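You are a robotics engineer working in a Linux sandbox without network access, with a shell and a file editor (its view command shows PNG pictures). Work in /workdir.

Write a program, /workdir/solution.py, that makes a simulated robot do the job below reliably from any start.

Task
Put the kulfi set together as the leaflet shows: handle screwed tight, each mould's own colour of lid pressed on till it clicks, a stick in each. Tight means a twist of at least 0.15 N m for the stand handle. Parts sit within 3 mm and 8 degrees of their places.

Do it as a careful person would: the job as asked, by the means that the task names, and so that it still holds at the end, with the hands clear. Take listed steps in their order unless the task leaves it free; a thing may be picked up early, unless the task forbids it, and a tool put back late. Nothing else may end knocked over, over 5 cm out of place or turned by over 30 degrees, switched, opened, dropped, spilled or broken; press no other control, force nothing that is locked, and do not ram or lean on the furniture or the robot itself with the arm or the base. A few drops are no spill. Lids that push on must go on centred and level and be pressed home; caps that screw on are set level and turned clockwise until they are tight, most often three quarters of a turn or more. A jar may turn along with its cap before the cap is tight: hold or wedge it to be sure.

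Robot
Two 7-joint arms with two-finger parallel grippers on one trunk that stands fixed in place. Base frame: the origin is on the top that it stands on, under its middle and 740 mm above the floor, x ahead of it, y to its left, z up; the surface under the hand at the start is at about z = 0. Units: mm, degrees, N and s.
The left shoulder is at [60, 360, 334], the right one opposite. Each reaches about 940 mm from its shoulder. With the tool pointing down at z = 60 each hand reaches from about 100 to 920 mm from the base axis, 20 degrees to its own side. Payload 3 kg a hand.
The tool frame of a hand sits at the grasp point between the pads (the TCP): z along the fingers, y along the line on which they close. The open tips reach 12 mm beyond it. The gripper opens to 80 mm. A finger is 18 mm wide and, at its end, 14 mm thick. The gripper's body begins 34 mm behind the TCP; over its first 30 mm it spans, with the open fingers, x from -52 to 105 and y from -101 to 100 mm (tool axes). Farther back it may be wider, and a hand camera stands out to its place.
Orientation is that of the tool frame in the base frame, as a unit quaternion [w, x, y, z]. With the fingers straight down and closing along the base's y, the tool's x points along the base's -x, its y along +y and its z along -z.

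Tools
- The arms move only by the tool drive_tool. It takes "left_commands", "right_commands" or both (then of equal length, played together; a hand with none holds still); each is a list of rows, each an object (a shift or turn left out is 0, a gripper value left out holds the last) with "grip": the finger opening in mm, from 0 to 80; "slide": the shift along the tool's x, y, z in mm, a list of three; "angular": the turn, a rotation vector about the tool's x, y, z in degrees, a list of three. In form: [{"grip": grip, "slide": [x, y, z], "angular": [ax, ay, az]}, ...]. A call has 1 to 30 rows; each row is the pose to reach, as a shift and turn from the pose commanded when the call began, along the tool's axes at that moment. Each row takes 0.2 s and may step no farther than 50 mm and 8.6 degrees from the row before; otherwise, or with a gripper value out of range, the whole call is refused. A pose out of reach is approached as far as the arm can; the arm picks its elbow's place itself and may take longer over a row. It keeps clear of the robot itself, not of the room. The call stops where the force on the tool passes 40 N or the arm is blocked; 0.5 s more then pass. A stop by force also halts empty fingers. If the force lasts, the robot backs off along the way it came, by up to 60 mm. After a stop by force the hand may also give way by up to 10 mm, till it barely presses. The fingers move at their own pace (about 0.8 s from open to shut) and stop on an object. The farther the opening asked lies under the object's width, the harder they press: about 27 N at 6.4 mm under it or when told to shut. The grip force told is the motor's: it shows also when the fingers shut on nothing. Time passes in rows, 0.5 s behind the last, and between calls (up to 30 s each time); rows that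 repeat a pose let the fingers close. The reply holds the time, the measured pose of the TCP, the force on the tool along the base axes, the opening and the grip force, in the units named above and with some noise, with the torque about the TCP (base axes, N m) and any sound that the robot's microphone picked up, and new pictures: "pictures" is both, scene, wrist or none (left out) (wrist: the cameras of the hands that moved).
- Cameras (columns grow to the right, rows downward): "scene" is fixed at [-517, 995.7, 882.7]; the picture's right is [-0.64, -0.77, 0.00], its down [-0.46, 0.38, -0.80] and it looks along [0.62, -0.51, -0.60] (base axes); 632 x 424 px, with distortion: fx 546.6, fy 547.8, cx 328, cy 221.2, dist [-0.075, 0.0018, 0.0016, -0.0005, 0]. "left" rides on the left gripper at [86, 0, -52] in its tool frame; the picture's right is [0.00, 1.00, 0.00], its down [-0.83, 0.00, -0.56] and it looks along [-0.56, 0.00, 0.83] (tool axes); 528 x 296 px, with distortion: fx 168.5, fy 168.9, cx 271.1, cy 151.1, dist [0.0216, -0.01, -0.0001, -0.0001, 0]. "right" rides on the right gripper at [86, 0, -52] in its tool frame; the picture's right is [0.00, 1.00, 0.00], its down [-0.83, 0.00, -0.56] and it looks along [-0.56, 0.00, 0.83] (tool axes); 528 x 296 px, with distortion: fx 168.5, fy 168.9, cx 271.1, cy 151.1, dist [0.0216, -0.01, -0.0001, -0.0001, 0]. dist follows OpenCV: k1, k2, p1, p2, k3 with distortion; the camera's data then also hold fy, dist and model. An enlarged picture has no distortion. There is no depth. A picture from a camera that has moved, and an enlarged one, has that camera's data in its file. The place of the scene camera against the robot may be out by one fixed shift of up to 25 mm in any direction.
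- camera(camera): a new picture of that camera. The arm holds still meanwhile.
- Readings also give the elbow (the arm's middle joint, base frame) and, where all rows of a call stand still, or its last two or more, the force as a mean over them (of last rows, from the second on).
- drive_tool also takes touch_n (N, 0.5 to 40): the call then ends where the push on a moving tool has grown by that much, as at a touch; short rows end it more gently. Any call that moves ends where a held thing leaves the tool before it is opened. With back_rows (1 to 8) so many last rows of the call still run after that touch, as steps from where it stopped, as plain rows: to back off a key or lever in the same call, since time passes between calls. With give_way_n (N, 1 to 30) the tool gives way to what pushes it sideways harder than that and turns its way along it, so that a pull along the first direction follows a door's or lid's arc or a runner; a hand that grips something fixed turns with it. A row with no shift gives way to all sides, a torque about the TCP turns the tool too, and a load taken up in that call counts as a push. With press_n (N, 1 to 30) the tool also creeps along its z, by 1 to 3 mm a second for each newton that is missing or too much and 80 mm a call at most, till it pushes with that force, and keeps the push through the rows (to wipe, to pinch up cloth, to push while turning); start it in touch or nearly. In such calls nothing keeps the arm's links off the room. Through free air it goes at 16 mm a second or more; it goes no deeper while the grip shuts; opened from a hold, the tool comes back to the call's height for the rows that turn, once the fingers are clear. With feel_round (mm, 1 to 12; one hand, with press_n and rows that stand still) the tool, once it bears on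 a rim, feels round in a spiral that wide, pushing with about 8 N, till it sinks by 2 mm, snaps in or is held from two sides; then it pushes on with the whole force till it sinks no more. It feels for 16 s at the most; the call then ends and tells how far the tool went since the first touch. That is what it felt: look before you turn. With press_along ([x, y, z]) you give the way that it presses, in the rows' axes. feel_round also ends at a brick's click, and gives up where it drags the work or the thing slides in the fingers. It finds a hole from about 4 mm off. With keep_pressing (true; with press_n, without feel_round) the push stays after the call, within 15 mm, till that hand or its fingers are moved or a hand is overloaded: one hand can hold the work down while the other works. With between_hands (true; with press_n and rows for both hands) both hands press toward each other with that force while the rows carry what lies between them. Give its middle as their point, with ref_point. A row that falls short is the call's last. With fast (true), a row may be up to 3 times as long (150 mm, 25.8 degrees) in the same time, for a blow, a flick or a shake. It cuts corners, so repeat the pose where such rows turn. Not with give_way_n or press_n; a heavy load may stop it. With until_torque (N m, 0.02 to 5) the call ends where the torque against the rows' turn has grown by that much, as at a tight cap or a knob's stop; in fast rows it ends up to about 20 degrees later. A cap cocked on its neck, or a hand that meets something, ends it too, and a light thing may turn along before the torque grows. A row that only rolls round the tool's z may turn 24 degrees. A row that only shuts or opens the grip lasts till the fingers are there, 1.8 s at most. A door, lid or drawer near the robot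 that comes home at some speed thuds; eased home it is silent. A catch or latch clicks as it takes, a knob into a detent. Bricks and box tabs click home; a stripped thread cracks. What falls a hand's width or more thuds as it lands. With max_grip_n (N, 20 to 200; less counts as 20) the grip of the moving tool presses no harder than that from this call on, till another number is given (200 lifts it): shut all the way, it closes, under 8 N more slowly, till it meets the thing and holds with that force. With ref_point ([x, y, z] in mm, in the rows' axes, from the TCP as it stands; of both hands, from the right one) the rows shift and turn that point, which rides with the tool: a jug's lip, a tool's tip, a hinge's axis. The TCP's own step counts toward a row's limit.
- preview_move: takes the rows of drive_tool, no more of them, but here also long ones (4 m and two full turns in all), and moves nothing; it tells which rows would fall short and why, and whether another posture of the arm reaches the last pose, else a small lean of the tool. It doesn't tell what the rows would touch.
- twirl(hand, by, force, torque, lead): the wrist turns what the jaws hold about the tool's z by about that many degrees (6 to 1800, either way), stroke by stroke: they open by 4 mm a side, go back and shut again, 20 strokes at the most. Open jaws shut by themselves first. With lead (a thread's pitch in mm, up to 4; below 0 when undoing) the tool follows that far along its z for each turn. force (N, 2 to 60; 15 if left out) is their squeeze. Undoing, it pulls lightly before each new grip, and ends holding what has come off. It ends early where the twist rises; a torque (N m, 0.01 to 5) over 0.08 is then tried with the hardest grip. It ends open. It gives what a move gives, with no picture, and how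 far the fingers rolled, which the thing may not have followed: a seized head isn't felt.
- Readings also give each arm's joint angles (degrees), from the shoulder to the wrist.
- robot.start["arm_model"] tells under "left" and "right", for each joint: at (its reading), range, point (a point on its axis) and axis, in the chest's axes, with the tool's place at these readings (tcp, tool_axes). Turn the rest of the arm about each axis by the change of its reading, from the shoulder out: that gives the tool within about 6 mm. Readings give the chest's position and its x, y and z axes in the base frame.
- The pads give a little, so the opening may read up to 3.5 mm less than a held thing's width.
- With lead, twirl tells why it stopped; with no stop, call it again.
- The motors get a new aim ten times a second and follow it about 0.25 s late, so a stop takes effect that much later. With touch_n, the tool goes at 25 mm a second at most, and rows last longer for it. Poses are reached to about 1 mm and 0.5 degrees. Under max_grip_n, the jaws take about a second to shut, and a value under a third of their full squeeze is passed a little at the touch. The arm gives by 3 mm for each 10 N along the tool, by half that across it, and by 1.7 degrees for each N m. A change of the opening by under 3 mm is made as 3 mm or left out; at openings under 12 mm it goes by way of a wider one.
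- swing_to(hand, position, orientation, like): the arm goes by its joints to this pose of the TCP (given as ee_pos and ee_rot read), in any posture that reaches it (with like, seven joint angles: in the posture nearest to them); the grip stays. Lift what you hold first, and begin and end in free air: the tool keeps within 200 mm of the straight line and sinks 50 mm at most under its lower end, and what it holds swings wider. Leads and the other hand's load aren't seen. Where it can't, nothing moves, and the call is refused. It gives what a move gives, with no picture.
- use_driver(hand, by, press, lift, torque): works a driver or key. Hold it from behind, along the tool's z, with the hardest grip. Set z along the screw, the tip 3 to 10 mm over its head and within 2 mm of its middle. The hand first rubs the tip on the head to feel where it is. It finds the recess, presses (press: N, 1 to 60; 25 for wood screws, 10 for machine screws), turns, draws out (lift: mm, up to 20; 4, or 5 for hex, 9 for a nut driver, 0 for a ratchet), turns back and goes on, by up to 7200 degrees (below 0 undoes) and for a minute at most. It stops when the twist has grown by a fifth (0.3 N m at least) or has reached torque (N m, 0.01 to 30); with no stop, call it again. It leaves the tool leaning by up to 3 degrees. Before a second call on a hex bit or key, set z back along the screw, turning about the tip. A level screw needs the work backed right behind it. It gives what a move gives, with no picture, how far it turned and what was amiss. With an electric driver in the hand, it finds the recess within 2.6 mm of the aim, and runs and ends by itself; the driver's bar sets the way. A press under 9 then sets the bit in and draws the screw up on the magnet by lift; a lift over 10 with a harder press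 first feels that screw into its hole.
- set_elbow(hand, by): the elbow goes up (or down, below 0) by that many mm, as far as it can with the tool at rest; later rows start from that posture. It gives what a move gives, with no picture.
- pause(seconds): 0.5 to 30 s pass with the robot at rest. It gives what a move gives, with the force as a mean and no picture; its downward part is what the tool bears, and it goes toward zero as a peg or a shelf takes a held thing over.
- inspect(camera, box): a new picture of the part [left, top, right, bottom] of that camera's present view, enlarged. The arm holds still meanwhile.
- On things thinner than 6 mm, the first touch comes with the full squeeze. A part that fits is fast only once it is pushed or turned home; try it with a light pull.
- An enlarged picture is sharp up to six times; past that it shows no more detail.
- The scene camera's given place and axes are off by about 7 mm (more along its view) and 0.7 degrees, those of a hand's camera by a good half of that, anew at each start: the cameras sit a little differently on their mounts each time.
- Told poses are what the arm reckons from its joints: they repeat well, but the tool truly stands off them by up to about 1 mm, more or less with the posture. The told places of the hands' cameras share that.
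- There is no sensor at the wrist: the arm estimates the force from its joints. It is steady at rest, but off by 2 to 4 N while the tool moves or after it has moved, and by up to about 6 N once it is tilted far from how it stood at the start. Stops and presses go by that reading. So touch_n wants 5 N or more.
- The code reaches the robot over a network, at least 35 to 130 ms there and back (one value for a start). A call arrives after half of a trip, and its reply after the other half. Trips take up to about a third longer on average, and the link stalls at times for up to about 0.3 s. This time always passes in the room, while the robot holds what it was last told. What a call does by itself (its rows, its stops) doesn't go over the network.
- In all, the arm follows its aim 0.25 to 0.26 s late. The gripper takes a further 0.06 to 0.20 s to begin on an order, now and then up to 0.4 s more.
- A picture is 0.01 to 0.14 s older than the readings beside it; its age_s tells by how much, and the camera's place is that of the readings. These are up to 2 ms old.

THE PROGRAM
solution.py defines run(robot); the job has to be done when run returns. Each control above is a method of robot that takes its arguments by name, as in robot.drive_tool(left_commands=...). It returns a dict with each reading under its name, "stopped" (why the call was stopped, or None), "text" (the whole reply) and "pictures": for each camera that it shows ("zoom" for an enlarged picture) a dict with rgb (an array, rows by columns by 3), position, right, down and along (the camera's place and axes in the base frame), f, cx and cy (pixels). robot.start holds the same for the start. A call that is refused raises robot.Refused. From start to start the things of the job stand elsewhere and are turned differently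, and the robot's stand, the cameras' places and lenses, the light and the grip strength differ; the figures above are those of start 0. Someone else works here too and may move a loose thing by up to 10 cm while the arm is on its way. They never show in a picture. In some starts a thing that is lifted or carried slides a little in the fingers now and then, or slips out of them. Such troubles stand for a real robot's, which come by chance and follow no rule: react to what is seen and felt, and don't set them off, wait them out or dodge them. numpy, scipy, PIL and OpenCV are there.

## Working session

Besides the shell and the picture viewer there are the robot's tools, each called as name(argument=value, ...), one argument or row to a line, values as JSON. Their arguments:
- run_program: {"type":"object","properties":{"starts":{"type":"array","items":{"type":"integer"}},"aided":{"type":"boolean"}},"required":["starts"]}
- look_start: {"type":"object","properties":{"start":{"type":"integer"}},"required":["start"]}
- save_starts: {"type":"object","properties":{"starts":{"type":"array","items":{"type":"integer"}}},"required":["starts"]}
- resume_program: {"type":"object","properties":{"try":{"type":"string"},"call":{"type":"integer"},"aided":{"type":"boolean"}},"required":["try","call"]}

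Start 0 reads:
time_s: 0.0
left_ee_pos: [395.6, 542.5, 279.5]
left_ee_rot: [-0.001, 0.0, 1.0, 0.0]
left_force: [0.0, 0.0, 0.0]
left_wrist_torque: [0.0, 0.0, 0.0]
left_finger_gap: 79.9
left_grasp_force: 0.0
left_joint angles: [-31.0, -25.3, 2.5, 152.8, 1.3, 52.6, -29.6]
left_elbow: [10.1, 326.0, 655.0]
right_ee_pos: [694.5, -360.0, 279.3]
right_ee_rot: [0.0, 0.0, 1.0, 0.0]
right_force: [0.0, 0.0, 0.0]
right_wrist_torque: [0.0, 0.0, 0.0]
right_finger_gap: 79.9
right_grasp_force: 0.0
right_joint angles: [0.6, 17.5, -0.6, 103.1, 0.2, 59.4, -0.1]
right_elbow: [234.1, -359.0, 611.1]
chest position: [0.1, -0.1, 334.0]
chest axes: [[1.0, 0.0, 0.0], [0.0, 1.0, 0.0], [0.0, 0.0, 1.0]]
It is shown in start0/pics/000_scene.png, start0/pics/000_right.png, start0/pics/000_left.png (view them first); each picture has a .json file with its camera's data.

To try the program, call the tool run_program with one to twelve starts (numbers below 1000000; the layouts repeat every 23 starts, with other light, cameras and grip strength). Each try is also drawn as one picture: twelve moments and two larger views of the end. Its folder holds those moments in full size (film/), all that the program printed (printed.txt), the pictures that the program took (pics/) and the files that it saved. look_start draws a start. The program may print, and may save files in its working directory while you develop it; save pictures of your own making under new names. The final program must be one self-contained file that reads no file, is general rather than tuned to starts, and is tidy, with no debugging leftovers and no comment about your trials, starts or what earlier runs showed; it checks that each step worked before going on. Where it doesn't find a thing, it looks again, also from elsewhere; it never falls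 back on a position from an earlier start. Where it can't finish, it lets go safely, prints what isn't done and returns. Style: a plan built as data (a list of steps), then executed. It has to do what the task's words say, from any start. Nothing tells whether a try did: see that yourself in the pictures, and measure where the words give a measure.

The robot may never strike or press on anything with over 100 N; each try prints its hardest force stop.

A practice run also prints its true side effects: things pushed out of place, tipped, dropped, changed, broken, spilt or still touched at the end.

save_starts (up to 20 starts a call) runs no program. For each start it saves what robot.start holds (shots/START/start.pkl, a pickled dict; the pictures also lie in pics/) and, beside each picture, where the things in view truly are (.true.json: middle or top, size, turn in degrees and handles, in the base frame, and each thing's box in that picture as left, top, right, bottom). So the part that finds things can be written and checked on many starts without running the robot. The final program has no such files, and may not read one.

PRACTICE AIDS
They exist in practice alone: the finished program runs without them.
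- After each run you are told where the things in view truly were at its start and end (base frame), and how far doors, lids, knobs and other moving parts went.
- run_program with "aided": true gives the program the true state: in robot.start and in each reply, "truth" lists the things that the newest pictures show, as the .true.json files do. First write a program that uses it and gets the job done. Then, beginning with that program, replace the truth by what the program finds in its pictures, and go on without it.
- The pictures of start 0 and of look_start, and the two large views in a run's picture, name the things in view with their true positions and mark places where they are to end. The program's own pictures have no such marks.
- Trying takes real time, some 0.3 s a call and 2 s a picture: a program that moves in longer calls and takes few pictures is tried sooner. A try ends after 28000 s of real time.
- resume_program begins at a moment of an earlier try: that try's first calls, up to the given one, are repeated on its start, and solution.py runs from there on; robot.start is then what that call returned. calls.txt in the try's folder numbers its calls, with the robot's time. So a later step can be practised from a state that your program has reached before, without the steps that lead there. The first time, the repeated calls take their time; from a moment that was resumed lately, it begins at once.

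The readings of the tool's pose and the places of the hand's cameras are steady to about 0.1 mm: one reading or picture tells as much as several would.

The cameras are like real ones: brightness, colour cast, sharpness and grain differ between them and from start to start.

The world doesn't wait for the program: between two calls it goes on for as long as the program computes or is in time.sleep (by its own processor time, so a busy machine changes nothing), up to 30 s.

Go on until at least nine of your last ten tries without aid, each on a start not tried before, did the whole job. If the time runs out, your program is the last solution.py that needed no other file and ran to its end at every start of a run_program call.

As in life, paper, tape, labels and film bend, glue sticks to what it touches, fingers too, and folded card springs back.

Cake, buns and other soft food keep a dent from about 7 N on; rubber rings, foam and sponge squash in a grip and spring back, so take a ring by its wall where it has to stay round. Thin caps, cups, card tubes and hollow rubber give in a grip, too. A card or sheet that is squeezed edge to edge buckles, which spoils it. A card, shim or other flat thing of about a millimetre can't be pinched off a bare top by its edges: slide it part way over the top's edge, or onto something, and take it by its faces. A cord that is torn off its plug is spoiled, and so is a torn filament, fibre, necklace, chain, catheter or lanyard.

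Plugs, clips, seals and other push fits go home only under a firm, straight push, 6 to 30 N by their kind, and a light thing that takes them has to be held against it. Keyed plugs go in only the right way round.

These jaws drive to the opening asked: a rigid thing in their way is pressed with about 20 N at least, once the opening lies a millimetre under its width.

```bash
cd /workdir; ls -laR . | head -50; cat start0/pics/*.json; nproc; python3 -V; python3 -c "import cv2, numpy, scipy; print(cv2.__version__, numpy.__version__, scipy.__version__)"
```

```text
.:
total 16
drwxr-xr-x  4 agent agent 4096 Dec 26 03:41 .
drwxr-xr-x 22 root  root  4096 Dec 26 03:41 ..
drwxr-xr-x  2 agent agent 4096 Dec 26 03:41 pics
drwxr-xr-x  3 agent agent 4096 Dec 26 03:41 start0

./pics:
total 8
drwxr-xr-x 2 agent agent 4096 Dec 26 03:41 .
drwxr-xr-x 4 agent agent 4096 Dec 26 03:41 ..

./start0:
total 12
drwxr-xr-x 3 agent agent 4096 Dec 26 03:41 .
drwxr-xr-x 4 agent agent 4096 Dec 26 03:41 ..
drwxr-xr-x 2 agent agent 4096 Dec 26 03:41 pics

./start0/pics:
total 832
drwxr-xr-x 2 agent agent   4096 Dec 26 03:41 .
drwxr-xr-x 3 agent agent   4096 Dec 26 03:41 ..
-rw-r--r-- 1 agent agent    270 Jan  1  1970 000_left.json
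-rw-r--r-- 1 agent agent 246087 Jan  1  1970 000_left.png
-rw-r--r-- 1 agent agent    272 Jan  1  1970 000_right.json
-rw-r--r-- 1 agent agent 182286 Jan  1  1970 000_right.png
-rw-r--r-- 1 agent agent    275 Jan  1  1970 000_scene.json
-rw-r--r-- 1 agent agent 396343 Jan  1  1970 000_scene.png
{"position": [308.9, 543.1, 332.0], "right": [-0.0003, 1.0, 0.0002], "down": [0.8277, 0.0001, 0.5612], "along": [0.5612, 0.0004, -0.8277], "f": 168.5, "cx": 271.1, "cy": 151.1, "fy": 168.9, "dist": [0.0216, -0.01, -0.0001, -0.0001, 0], "model": "radial", "age_s": 0.023}{"position": [607.9, -360.1, 330.6], "right": [-0.0001, 1.0, 0.0014], "down": [0.8269, -0.0007, 0.5624], "along": [0.5624, 0.0013, -0.8269], "f": 168.5, "cx": 271.1, "cy": 151.1, "fy": 168.9, "dist": [0.0216, -0.01, -0.0001, -0.0001, 0], "model": "radial", "age_s": 0.047}{"position": [-517.0, 995.7, 882.7], "right": [-0.6383, -0.7698, 0.0], "down": [-0.4623, 0.3833, -0.7996], "along": [0.6156, -0.5104, -0.6005], "f": 546.6, "cx": 328.0, "cy": 221.2, "fy": 547.8, "dist": [-0.075, 0.0018, 0.0016, -0.0005, 0], "model": "radial", "age_s": 0.109}2
Python 3.13.15
4.12.0 2.3.5 1.16.1
```

View /workdir/start0/pics/000_scene.png

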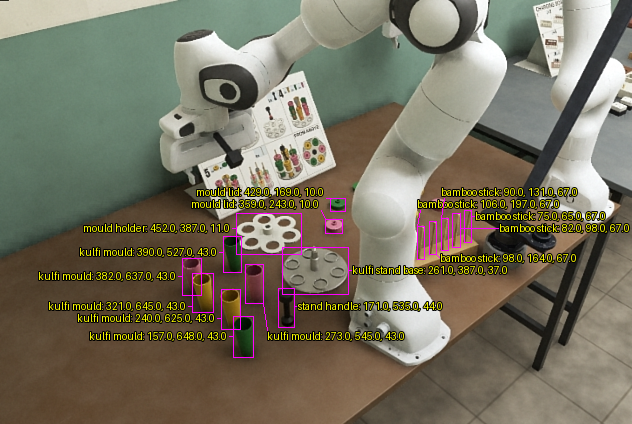

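View /workdir/start0/pics/000_left.png

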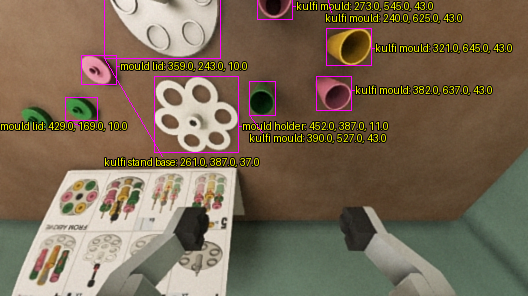

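View /workdir/start0/pics/000_right.png

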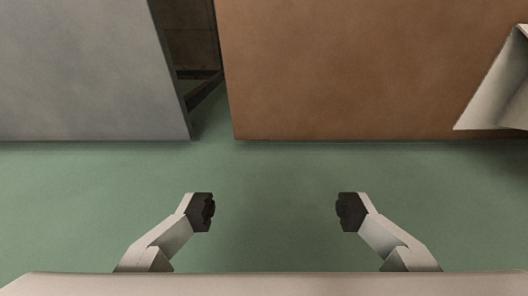

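save_starts(
  starts=[0,1,2,3,4,5,6,7,8,9,10,11],
)

```text
shots/0: start.pkl, pics/000_scene.true.json, pics/000_right.true.json, pics/000_left.true.json
shots/1: start.pkl, pics/000_scene.true.json, pics/000_right.true.json, pics/000_left.true.json
shots/2: start.pkl, pics/000_scene.true.json, pics/000_right.true.json, pics/000_left.true.json
shots/3: start.pkl, pics/000_scene.true.json, pics/000_right.true.json, pics/000_left.true.json
shots/4: start.pkl, pics/000_scene.true.json, pics/000_right.true.json, pics/000_left.true.json
shots/5: start.pkl, pics/000_scene.true.json, pics/000_right.true.json, pics/000_left.true.json
shots/6: start.pkl, pics/000_scene.true.json, pics/000_right.true.json, pics/000_left.true.json
shots/7: start.pkl, pics/000_scene.true.json, pics/000_right.true.json, pics/000_left.true.json
shots/8: start.pkl, pics/000_scene.true.json, pics/000_right.true.json, pics/000_left.true.json
shots/9: start.pkl, pics/000_scene.true.json, pics/000_right.true.json, pics/000_left.true.json
shots/10: start.pkl, pics/000_scene.true.json, pics/000_right.true.json, pics/000_left.true.json
shots/11: start.pkl, pics/000_scene.true.json, pics/000_right.true.json, pics/000_left.true.json
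```

look_start(
  start=1,
)

```text
time_s: 0.0
left_ee_pos: [431.2, 501.3, 264.5]
left_ee_rot: [0.0, 0.0, 1.0, 0.0]
left_force: [0.0, 0.0, 0.0]
left_wrist_torque: [0.0, 0.0, 0.0]
left_finger_gap: 79.9
left_grasp_force: 0.1
left_joint angles: [-21.6, -20.9, 0.8, 151.5, 0.4, 49.4, -21.1]
left_elbow: [27.0, 345.9, 659.2]
right_ee_pos: [608.7, 100.7, 285.8]
right_ee_rot: [0.0, 0.0, 1.0, 0.0]
right_force: [0.0, 0.0, 0.0]
right_wrist_torque: [0.0, 0.0, 0.0]
right_finger_gap: 79.9
right_grasp_force: 0.1
right_joint angles: [37.3, 32.9, 3.7, 78.4, -2.1, 68.8, 41.2]
right_elbow: [248.0, -210.0, 555.1]
chest position: [-0.2, -0.0, 334.0]
chest axes: [[1.0, 0.0, 0.0], [0.0, 1.0, 0.0], [0.0, 0.0, 1.0]]
pictures: runs/002_start1/pics/000_scene.png, runs/002_start1/pics/000_right.png, runs/002_start1/pics/000_left.png
```

```bash
cd /workdir; cat shots/0/pics/000_scene.true.json; echo; cat shots/0/pics/000_left.true.json; echo; python3 -c "
import pickle
d=pickle.load(open('shots/0/start.pkl','rb'))
for k,v in d.items():
    if k=='pictures':
        for c,p in v.items(): print(c,{a:(b if a!='rgb' else b.shape) for a,b in p.items()})
    else: print(k,repr(v))
"
```

```text
{"time_s": 0.0, "things": [{"name": "kulfi stand base", "centre": [261.0, 387.0, 37.0], "size": [158.0, 158.0, 74.0], "yaw": -85.0, "tilt": 0, "foot_top_z": [0.0, 74.0], "box": [282, 247, 348, 294]}, {"name": "mould holder", "centre": [452.0, 387.0, 11.0], "size": [172.0, 157.0, 22.0], "yaw": -84.0, "tilt": 0, "foot_top_z": [0.0, 22.0], "box": [236, 213, 301, 254]}, {"name": "kulfi mould", "centre": [273.0, 545.0, 43.0], "size": [38.0, 38.0, 85.0], "yaw": -53.0, "tilt": 0, "foot_top_z": [0.0, 85.0], "box": [245, 264, 263, 303]}, {"name": "kulfi mould", "centre": [390.0, 527.0, 43.0], "size": [38.0, 38.0, 85.0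], "yaw": -71.0, "tilt": 0, "foot_top_z": [0.0, 85.0], "box": [223, 236, 241, 272]}, {"name": "bamboo stick", "centre": [106.0, 197.0, 67.0], "size": [6.0, 6.0, 125.0], "yaw": -103.0, "tilt": 0, "foot_top_z": [4.0, 129.0], "box": [417, 226, 424, 259]}, {"name": "kulfi mould", "centre": [240.0, 625.0, 43.0], "size": [38.0, 38.0, 85.0], "yaw": -78.0, "tilt": 0, "foot_top_z": [0.0, 85.0], "box": [221, 289, 240, 329]}, {"name": "bamboo stick", "centre": [98.0, 164.0, 67.0], "size": [6.0, 6.0, 125.0], "yaw": -103.0, "tilt": 0, "foot_top_z": [4.0, 129.0], "box": [429, 221, 436, 254]}, {"name": "kulfi mould", "centre": [382.0, 637.0, 43.0], "size": [38.0, 38.0, 85.0], "yaw": -92.0, "tilt": 0, "foot_top_z": [0.0, 85.0], "box": [182, 258, 201, 295]}, {"name": "bamboo stick", "centre": [90.0, 131.0, 67.0], "size": [6.0, 6.0, 125.0], "yaw": -103.0, "tilt": 0, "foot_top_z": [4.0, 129.0], "box": [441, 218, 448, 250]}, {"name": "kulfi mould", "centre": [157.0, 648.0, 43.0], "size": [38.0, 38.0, 85.0], "yaw": -58.0, "tilt": 0, "foot_top_z": [0.0, 85.0], "box": [233, 316, 253, 357]}, {"name": "bamboo stick", "centre": [82.0, 98.0, 67.0], "size": [6.0, 6.0, 125.0], "yaw": -103.0, "tilt": 0, "foot_top_z": [4.0, 129.0], "box": [452, 213, 460, 247]}, {"name": "kulfi mould", "centre": [321.0, 645.0, 43.0], "size": [38.0, 38.0, 85.0], "yaw": -121.0, "tilt": 0, "foot_top_z": [0.0, 85.0], "box": [192, 273, 213, 312]}, {"name": "bamboo stick", "centre": [75.0, 65.0, 67.0], "size": [6.0, 6.0, 125.0], "yaw": -103.0, "tilt": 0, "foot_top_z": [4.0, 129.0], "box": [464, 210, 471, 242]}, {"name": "stand handle", "centre": [171.0, 535.0, 44.0], "size": [30.0, 30.0, 88.0], "yaw": -50.0, "tilt": 0, "foot_top_z": [0.0, 88.0], "box": [278, 288, 294, 327]}, {"name": "mould lid", "centre": [359.0, 243.0, 10.0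], "size": [45.0, 45.0, 19.0], "yaw": -52.0, "tilt": 0, "foot_top_z": [0.0, 19.0], "box": [325, 219, 342, 233]}, {"name": "mould lid", "centre": [429.0, 169.0, 10.0], "size": [45.0, 45.0, 19.0], "yaw": -102.0, "tilt": 0, "foot_top_z": [0.0, 19.0], "box": [330, 198, 345, 211]}]}
{"time_s": 0.0, "things": [{"name": "kulfi stand base", "centre": [261.0, 387.0, 37.0], "size": [158.0, 158.0, 74.0], "yaw": -85.0, "tilt": 0, "foot_top_z": [0.0, 74.0], "box": [104, -15, 220, 58]}, {"name": "mould holder", "centre": [452.0, 387.0, 11.0], "size": [172.0, 157.0, 22.0], "yaw": -84.0, "tilt": 0, "foot_top_z": [0.0, 22.0], "box": [154, 76, 238, 152]}, {"name": "kulfi mould", "centre": [273.0, 545.0, 43.0], "size": [38.0, 38.0, 85.0], "yaw": -53.0, "tilt": 0, "foot_top_z": [0.0, 85.0], "box": [257, -15, 292, 19]}, {"name": "kulfi mould", "centre": [390.0, 527.0, 43.0], "size": [38.0, 38.0, 85.0], "yaw": -71.0, "tilt": 0, "foot_top_z": [0.0, 85.0], "box": [249, 81, 275, 115]}, {"name": "bamboo stick", "centre": [106.0, 197.0, 67.0], "size": [6.0, 6.0, 125.0], "yaw": -103.0, "tilt": 0, "foot_top_z": [4.0, 129.0]}, {"name": "kulfi mould", "centre": [240.0, 625.0, 43.0], "size": [38.0, 38.0, 85.0], "yaw": -78.0, "tilt": 0, "foot_top_z": [0.0, 85.0], "box": [325, -15, 338, -12]}, {"name": "bamboo stick", "centre": [98.0, 164.0, 67.0], "size": [6.0, 6.0, 125.0], "yaw": -103.0, "tilt": 0, "foot_top_z": [4.0, 129.0]}, {"name": "kulfi mould", "centre": [382.0, 637.0, 43.0], "size": [38.0, 38.0, 85.0], "yaw": -92.0, "tilt": 0, "foot_top_z": [0.0, 85.0], "box": [316, 76, 351, 110]}, {"name": "bamboo stick", "centre": [90.0, 131.0, 67.0], "size": [6.0, 6.0, 125.0], "yaw": -103.0, "tilt": 0, "foot_top_z": [4.0, 129.0]}, {"name": "kulfi mould", "centre": [157.0, 648.0, 43.0], "size": [38.0, 38.0, 85.0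], "yaw": -58.0, "tilt": 0, "foot_top_z": [0.0, 85.0]}, {"name": "bamboo stick", "centre": [82.0, 98.0, 67.0], "size": [6.0, 6.0, 125.0], "yaw": -103.0, "tilt": 0, "foot_top_z": [4.0, 129.0]}, {"name": "kulfi mould", "centre": [321.0, 645.0, 43.0], "size": [38.0, 38.0, 85.0], "yaw": -121.0, "tilt": 0, "foot_top_z": [0.0, 85.0], "box": [326, 28, 371, 65]}, {"name": "bamboo stick", "centre": [75.0, 65.0, 67.0], "size": [6.0, 6.0, 125.0], "yaw": -103.0, "tilt": 0, "foot_top_z": [4.0, 129.0]}, {"name": "stand handle", "centre": [171.0, 535.0, 44.0], "size": [30.0, 30.0, 88.0], "yaw": -50.0, "tilt": 0, "foot_top_z": [0.0, 88.0]}, {"name": "mould lid", "centre": [359.0, 243.0, 10.0], "size": [45.0, 45.0, 19.0], "yaw": -52.0, "tilt": 0, "foot_top_z": [0.0, 19.0], "box": [81, 55, 116, 84]}, {"name": "mould lid", "centre": [429.0, 169.0, 10.0], "size": [45.0, 45.0, 19.0], "yaw": -102.0, "tilt": 0, "foot_top_z": [0.0, 19.0], "box": [65, 97, 97, 120]}]}
stopped None
text 'time_s: 0.0\nleft_ee_pos: [395.6, 542.5, 279.5]\nleft_ee_rot: [-0.001, 0.0, 1.0, 0.0]\nleft_force: [0.0, 0.0, 0.0]\nleft_wrist_torque: [0.0, 0.0, 0.0]\nleft_finger_gap: 79.9\nleft_grasp_force: 0.0\nleft_joint angles: [-31.0, -25.3, 2.5, 152.8, 1.3, 52.6, -29.6]\nleft_elbow: [10.1, 326.0, 655.0]\nright_ee_pos: [694.5, -360.0, 279.3]\nright_ee_rot: [0.0, 0.0, 1.0, 0.0]\nright_force: [0.0, 0.0, 0.0]\nright_wrist_torque: [0.0, 0.0, 0.0]\nright_finger_gap: 79.9\nright_grasp_force: 0.0\nright_joint angles: [0.6, 17.5, -0.6, 103.1, 0.2, 59.4, -0.1]\nright_elbow: [234.1, -359.0, 611.1]\nchest position: [0.1, -0.1, 334.0]\nchest axes: [[1.0, 0.0, 0.0], [0.0, 1.0, 0.0], [0.0, 0.0, 1.0]]'
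time_s 0.0
left_ee_pos [395.6, 542.5, 279.5]
left_ee_rot [-0.001, 0.0, 1.0, 0.0]
left_force [0.0, 0.0, 0.0]
left_wrist_torque [0.0, 0.0, 0.0]
left_finger_gap 79.9
left_grasp_force 0.0
left_joint angles [-31.0, -25.3, 2.5, 152.8, 1.3, 52.6, -29.6]
left_elbow [10.1, 326.0, 655.0]
right_ee_pos [694.5, -360.0, 279.3]
right_ee_rot [0.0, 0.0, 1.0, 0.0]
right_force [0.0, 0.0, 0.0]
right_wrist_torque [0.0, 0.0, 0.0]
right_finger_gap 79.9
right_grasp_force 0.0
right_joint angles [0.6, 17.5, -0.6, 103.1, 0.2, 59.4, -0.1]
right_elbow [234.1, -359.0, 611.1]
chest position [0.1, -0.1, 334.0]
chest axes [[1.0, 0.0, 0.0], [0.0, 1.0, 0.0], [0.0, 0.0, 1.0]]
scene {'position': array([-517. ,  995.7,  882.7]), 'right': array([-0.6383, -0.7698,  0.    ]), 'down': array([-0.4623,  0.3833, -0.7996]), 'along': array([ 0.6156, -0.5104, -0.6005]), 'f': 546.6, 'cx': 328.0, 'cy': 221.2, 'fy': 547.8, 'dist': array([-0.075 ,  0.0018,  0.0016, -0.0005,  0.    ]), 'model': 'radial', 'age_s': 0.109, 'rgb': (424, 632, 3)}
right {'position': array([ 607.9, -360.1,  330.6]), 'right': array([-1.0e-04,  1.0e+00,  1.4e-03]), 'down': array([ 8.269e-01, -7.000e-04,  5.624e-01]), 'along': array([ 0.5624,  0.0013, -0.8269]), 'f': 168.5, 'cx': 271.1, 'cy': 151.1, 'fy': 168.9, 'dist': array([ 0.0216, -0.01  , -0.0001, -0.0001,  0.    ]), 'model': 'radial', 'age_s': 0.047, 'rgb': (296, 528, 3)}
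left {'position': array([308.9, 543.1, 332. ]), 'right': array([-3.e-04,  1.e+00,  2.e-04]), 'down': array([8.277e-01, 1.000e-04, 5.612e-01]), 'along': array([ 5.612e-01,  4.000e-04, -8.277e-01]), 'f': 168.5, 'cx': 271.1, 'cy': 151.1, 'fy': 168.9, 'dist': array([ 0.0216, -0.01  , -0.0001, -0.0001,  0.    ]), 'model': 'radial', 'age_s': 0.023, 'rgb': (296, 528, 3)}
arm_model {'left': {'at': [-31.03, -25.32, 2.47, 152.81, 1.34, 52.58, -29.61], 'range': [[-164.0, 164.0], [-99.0, 99.0], [-164.0, 164.0], [6.0, 174.0], [-164.0, 164.0], [-33.0, 179.0], [-209.0, 119.0]], 'point': [[60.0, 360.0, 0.0], [60.0, 360.0, 0.0], [-55.8, 290.3, 285.7], [9.9, 325.7, 320.9], [319.3, 499.3, 152.6], [319.3, 499.3, 152.6], [395.7, 542.7, 45.4]], 'axis': [[0.0, 0.0, -1.0], [-0.5154, 0.8569, 0.0], [0.3664, 0.2204, -0.904], [-0.4816, 0.8762, 0.0184], [-0.6897, -0.3919, 0.6089], [-0.4941, 0.8694, -0.0001], [0.0012, 0.0009, 1.0]], 'slides': [False, False, False, False, False, False, False], 'tcp': [395.6, 542.6, -54.6], 'tool_axes': [[-1.0, 0.0, 0.0012], [0.0, 1.0, -0.0009], [-0.0012, -0.0009, -1.0]]}, 'right': {'at': [0.59, 17.51, -0.63, 103.05, 0.23, 59.44, -0.12], 'range': [[-164.0, 164.0], [-99.0, 99.0], [-164.0, 164.0], [6.0, 174.0], [-164.0, 164.0], [-33.0, 179.0], [-209.0, 119.0]], 'point': [[60.0, -360.0, 0.0], [60.0, -360.0, 0.0], [155.1, -359.0, 301.4], [233.7, -359.1, 276.6], [606.3, -359.7, 152.4], [606.3, -359.7, 152.4], [694.4, -359.8, 45.4]], 'axis': [[0.0, 0.0, 1.0], [-0.0103, 0.9999, 0.0], [0.3008, 0.0031, 0.9537], [0.0003, 1.0, -0.0033], [0.8611, -0.0019, -0.5084], [0.0023, 1.0, 0.0001], [0.0001, 0.0001, -1.0]], 'slides': [False, False, False, False, False, False, False], 'tcp': [694.4, -359.8, -54.6], 'tool_axes': [[-1.0, 0.0002, -0.0001], [0.0002, 1.0, 0.0001], [0.0001, 0.0001,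 -1.0]]}}
```

View /workdir/runs/002_start1/pics/000_scene.png

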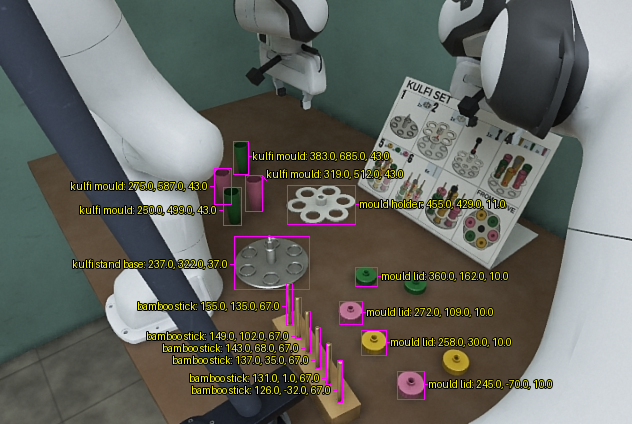

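save_starts(
  starts=[12,13,14,15,16,17,18,19,20,21,22],
)

```text
shots/12: start.pkl, pics/000_scene.true.json, pics/000_right.true.json, pics/000_left.true.json
shots/13: start.pkl, pics/000_scene.true.json, pics/000_right.true.json, pics/000_left.true.json
shots/14: start.pkl, pics/000_scene.true.json, pics/000_right.true.json, pics/000_left.true.json
shots/15: start.pkl, pics/000_scene.true.json, pics/000_right.true.json, pics/000_left.true.json
shots/16: start.pkl, pics/000_scene.true.json, pics/000_right.true.json, pics/000_left.true.json
shots/17: start.pkl, pics/000_scene.true.json, pics/000_right.true.json, pics/000_left.true.json
shots/18: start.pkl, pics/000_scene.true.json, pics/000_right.true.json, pics/000_left.true.json
shots/19: start.pkl, pics/000_scene.true.json, pics/000_right.true.json, pics/000_left.true.json
shots/20: start.pkl, pics/000_scene.true.json, pics/000_right.true.json, pics/000_left.true.json
shots/21: start.pkl, pics/000_scene.true.json, pics/000_right.true.json, pics/000_left.true.json
shots/22: start.pkl, pics/000_scene.true.json, pics/000_right.true.json, pics/000_left.true.json
```

```bash
cd /workdir; mkdir -p dev v; cat > dev/mont.py <<'E'
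import pickle, numpy as np, cv2, sys
def load(s): return pickle.load(open(f'/workdir/shots/{s}/start.pkl','rb'))
for g in range(4):
    ims=[]
    for s in range(g*6,g*6+6):
        if s>22: ims.append(np.zeros_like(ims[0])); continue
        im=load(s)['pictures']['scene']['rgb'].copy()
        im=cv2.resize(im,(632,424))
        cv2.putText(im,str(s),(5,25),0,0.9,(255,255,0),2); ims.append(im)
    m=np.vstack([np.hstack(ims[:3]),np.hstack(ims[3:])])
    cv2.imwrite(f'/workdir/v/m{g}.png',m[...,::-1])
for s in range(23):
    d=load(s); print(s,d['left_ee_pos'],d['right_ee_pos'],d['chest position'],d['pictures']['scene']['position'],d['pictures']['scene']['rgb'].shape,d['pictures']['left']['f'],d['pictures']['left']['rgb'].shape,d['arm_model']['left']['point'][0])
E
python3 dev/mont.py
```

```text
0 [395.6, 542.5, 279.5] [694.5, -360.0, 279.3] [0.1, -0.1, 334.0] [-517.   995.7  882.7] (424, 632, 3) 168.5 (296, 528, 3) [60.0, 360.0, 0.0]
1 [431.2, 501.3, 264.5] [608.7, 100.7, 285.8] [-0.2, -0.0, 334.0] [-150.9 -330.2  673.4] (424, 632, 3) 168.5 (296, 528, 3) [60.0, 360.0, 0.0]
2 [404.0, 539.1, 273.2] [549.9, 105.0, 338.3] [-0.2, -0.1, 334.1] [-341.9  125.5  812. ] (424, 632, 3) 168.5 (296, 528, 3) [60.0, 360.0, 0.0]
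3 [359.6, 523.6, 259.9] [485.6, 20.6, 352.9] [0.1, -0.1, 334.2] [171.1 972.1 781.2] (424, 632, 3) 168.5 (296, 528, 3) [60.0, 360.0, 0.0]
4 [356.3, 503.3, 285.2] [554.1, 83.1, 343.9] [0.0, -0.1, 334.0] [  83.5  375.6 1049.6] (424, 632, 3) 168.5 (296, 528, 3) [60.0, 360.0, 0.0]
5 [419.8, 490.2, 358.6] [557.4, 48.8, 273.1] [0.0, -0.1, 334.1] [ -33.2 -106.8  907.3] (424, 632, 3) 168.5 (296, 528, 3) [60.0, 360.0, 0.0]
6 [365.2, 410.4, 276.4] [557.9, 44.5, 330.6] [-0.2, -0.1, 334.0] [-155.8 -173.   866.6] (424, 632, 3) 168.5 (296, 528, 3) [60.0, 360.0, 0.0]
7 [416.1, 558.4, 279.4] [513.6, 83.1, 303.4] [0.0, -0.2, 334.0] [  17.6  114.2 1071.5] (424, 632, 3) 168.5 (296, 528, 3) [60.0, 360.0, 0.0]
8 [362.8, 565.8, 249.8] [553.3, 86.2, 302.9] [-0.1, 0.1, 334.0] [  14.5  146.9 1027.1] (424, 632, 3) 168.5 (296, 528, 3) [60.0, 360.0, 0.0]
9 [399.7, 532.0, 286.0] [613.3, 25.2, 301.8] [0.1, -0.0, 334.0] [-101.  -156.7  896. ] (424, 632, 3) 168.5 (296, 528, 3) [60.0, 360.0, 0.0]
10 [380.9, 553.6, 307.8] [480.9, 67.3, 253.0] [0.1, 0.0, 334.1] [-387.9 -195.1  347.9] (424, 632, 3) 168.5 (296, 528, 3) [60.0, 360.0, 0.0]
11 [421.7, 522.7, 345.5] [603.1, 51.7, 264.2] [0.1, -0.1, 334.0] [-957.8  303.1 1125.7] (424, 632, 3) 168.5 (296, 528, 3) [60.0, 360.0, 0.0]
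12 [443.7, 466.7, 359.1] [545.9, 66.8, 352.2] [-0.1, 0.1, 334.0] [ -38.5 -106.6  841.7] (424, 632, 3) 168.5 (296, 528, 3) [60.0, 360.0, 0.0]
13 [400.0, 540.2, 273.4] [544.4, 7.0, 323.6] [-0.0, -0.1, 334.0] [ 11.1  42.2 995.8] (424, 632, 3) 168.5 (296, 528, 3) [60.0, 360.0, 0.0]
14 [411.9, 525.7, 358.4] [645.4, -20.5, 356.1] [-0.0, 0.1, 334.1] [ 138.3  186.1 1056.3] (424, 632, 3) 168.5 (296, 528, 3) [60.0, 360.0, 0.0]
15 [361.7, 549.1, 305.9] [694.4, -359.8, 240.0] [0.0, -0.1, 334.1] [  28.8  -54.4 1134.5] (424, 632, 3) 168.5 (296, 528, 3) [60.0, 360.0, 0.0]
16 [428.2, 452.1, 358.5] [516.5, 28.5, 337.5] [-0.1, -0.1, 333.8] [109.1 933.6 829.9] (424, 632, 3) 168.5 (296, 528, 3) [60.0, 360.0, 0.0]
17 [463.5, 486.3, 327.8] [551.6, 96.6, 318.5] [-0.1, -0.0, 333.9] [  79.6   66.8 1052.8] (424, 632, 3) 168.5 (296, 528, 3) [60.0, 360.0, 0.0]
18 [317.1, 478.3, 354.6] [564.4, 65.4, 328.1] [-0.1, 0.1, 333.9] [ 136.9  406.1 1076.4] (424, 632, 3) 168.5 (296, 528, 3) [60.0, 360.0, 0.0]
19 [302.7, 463.6, 324.0] [624.5, 39.9, 335.2] [-0.1, -0.0, 333.9] [ 181.3 -552.4  611.9] (424, 632, 3) 168.5 (296, 528, 3) [60.0, 360.0, 0.0]
20 [464.2, 486.0, 299.6] [531.3, 58.3, 319.0] [0.0, -0.1, 334.0] [-118.3   55.7  857.3] (424, 632, 3) 168.5 (296, 528, 3) [60.0, 360.0, 0.0]
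21 [393.0, 467.3, 252.4] [589.6, 9.3, 355.0] [0.0, 0.0, 334.0] [ -80.4 -324.9  766.8] (424, 632, 3) 168.5 (296, 528, 3) [60.0, 360.0, 0.0]
22 [325.3, 467.1, 287.3] [554.6, 75.9, 308.0] [-0.1, 0.0, 334.2] [ -52.5 -235.4  854.4] (424, 632, 3) 168.5 (296, 528, 3) [60.0, 360.0, 0.0]
```

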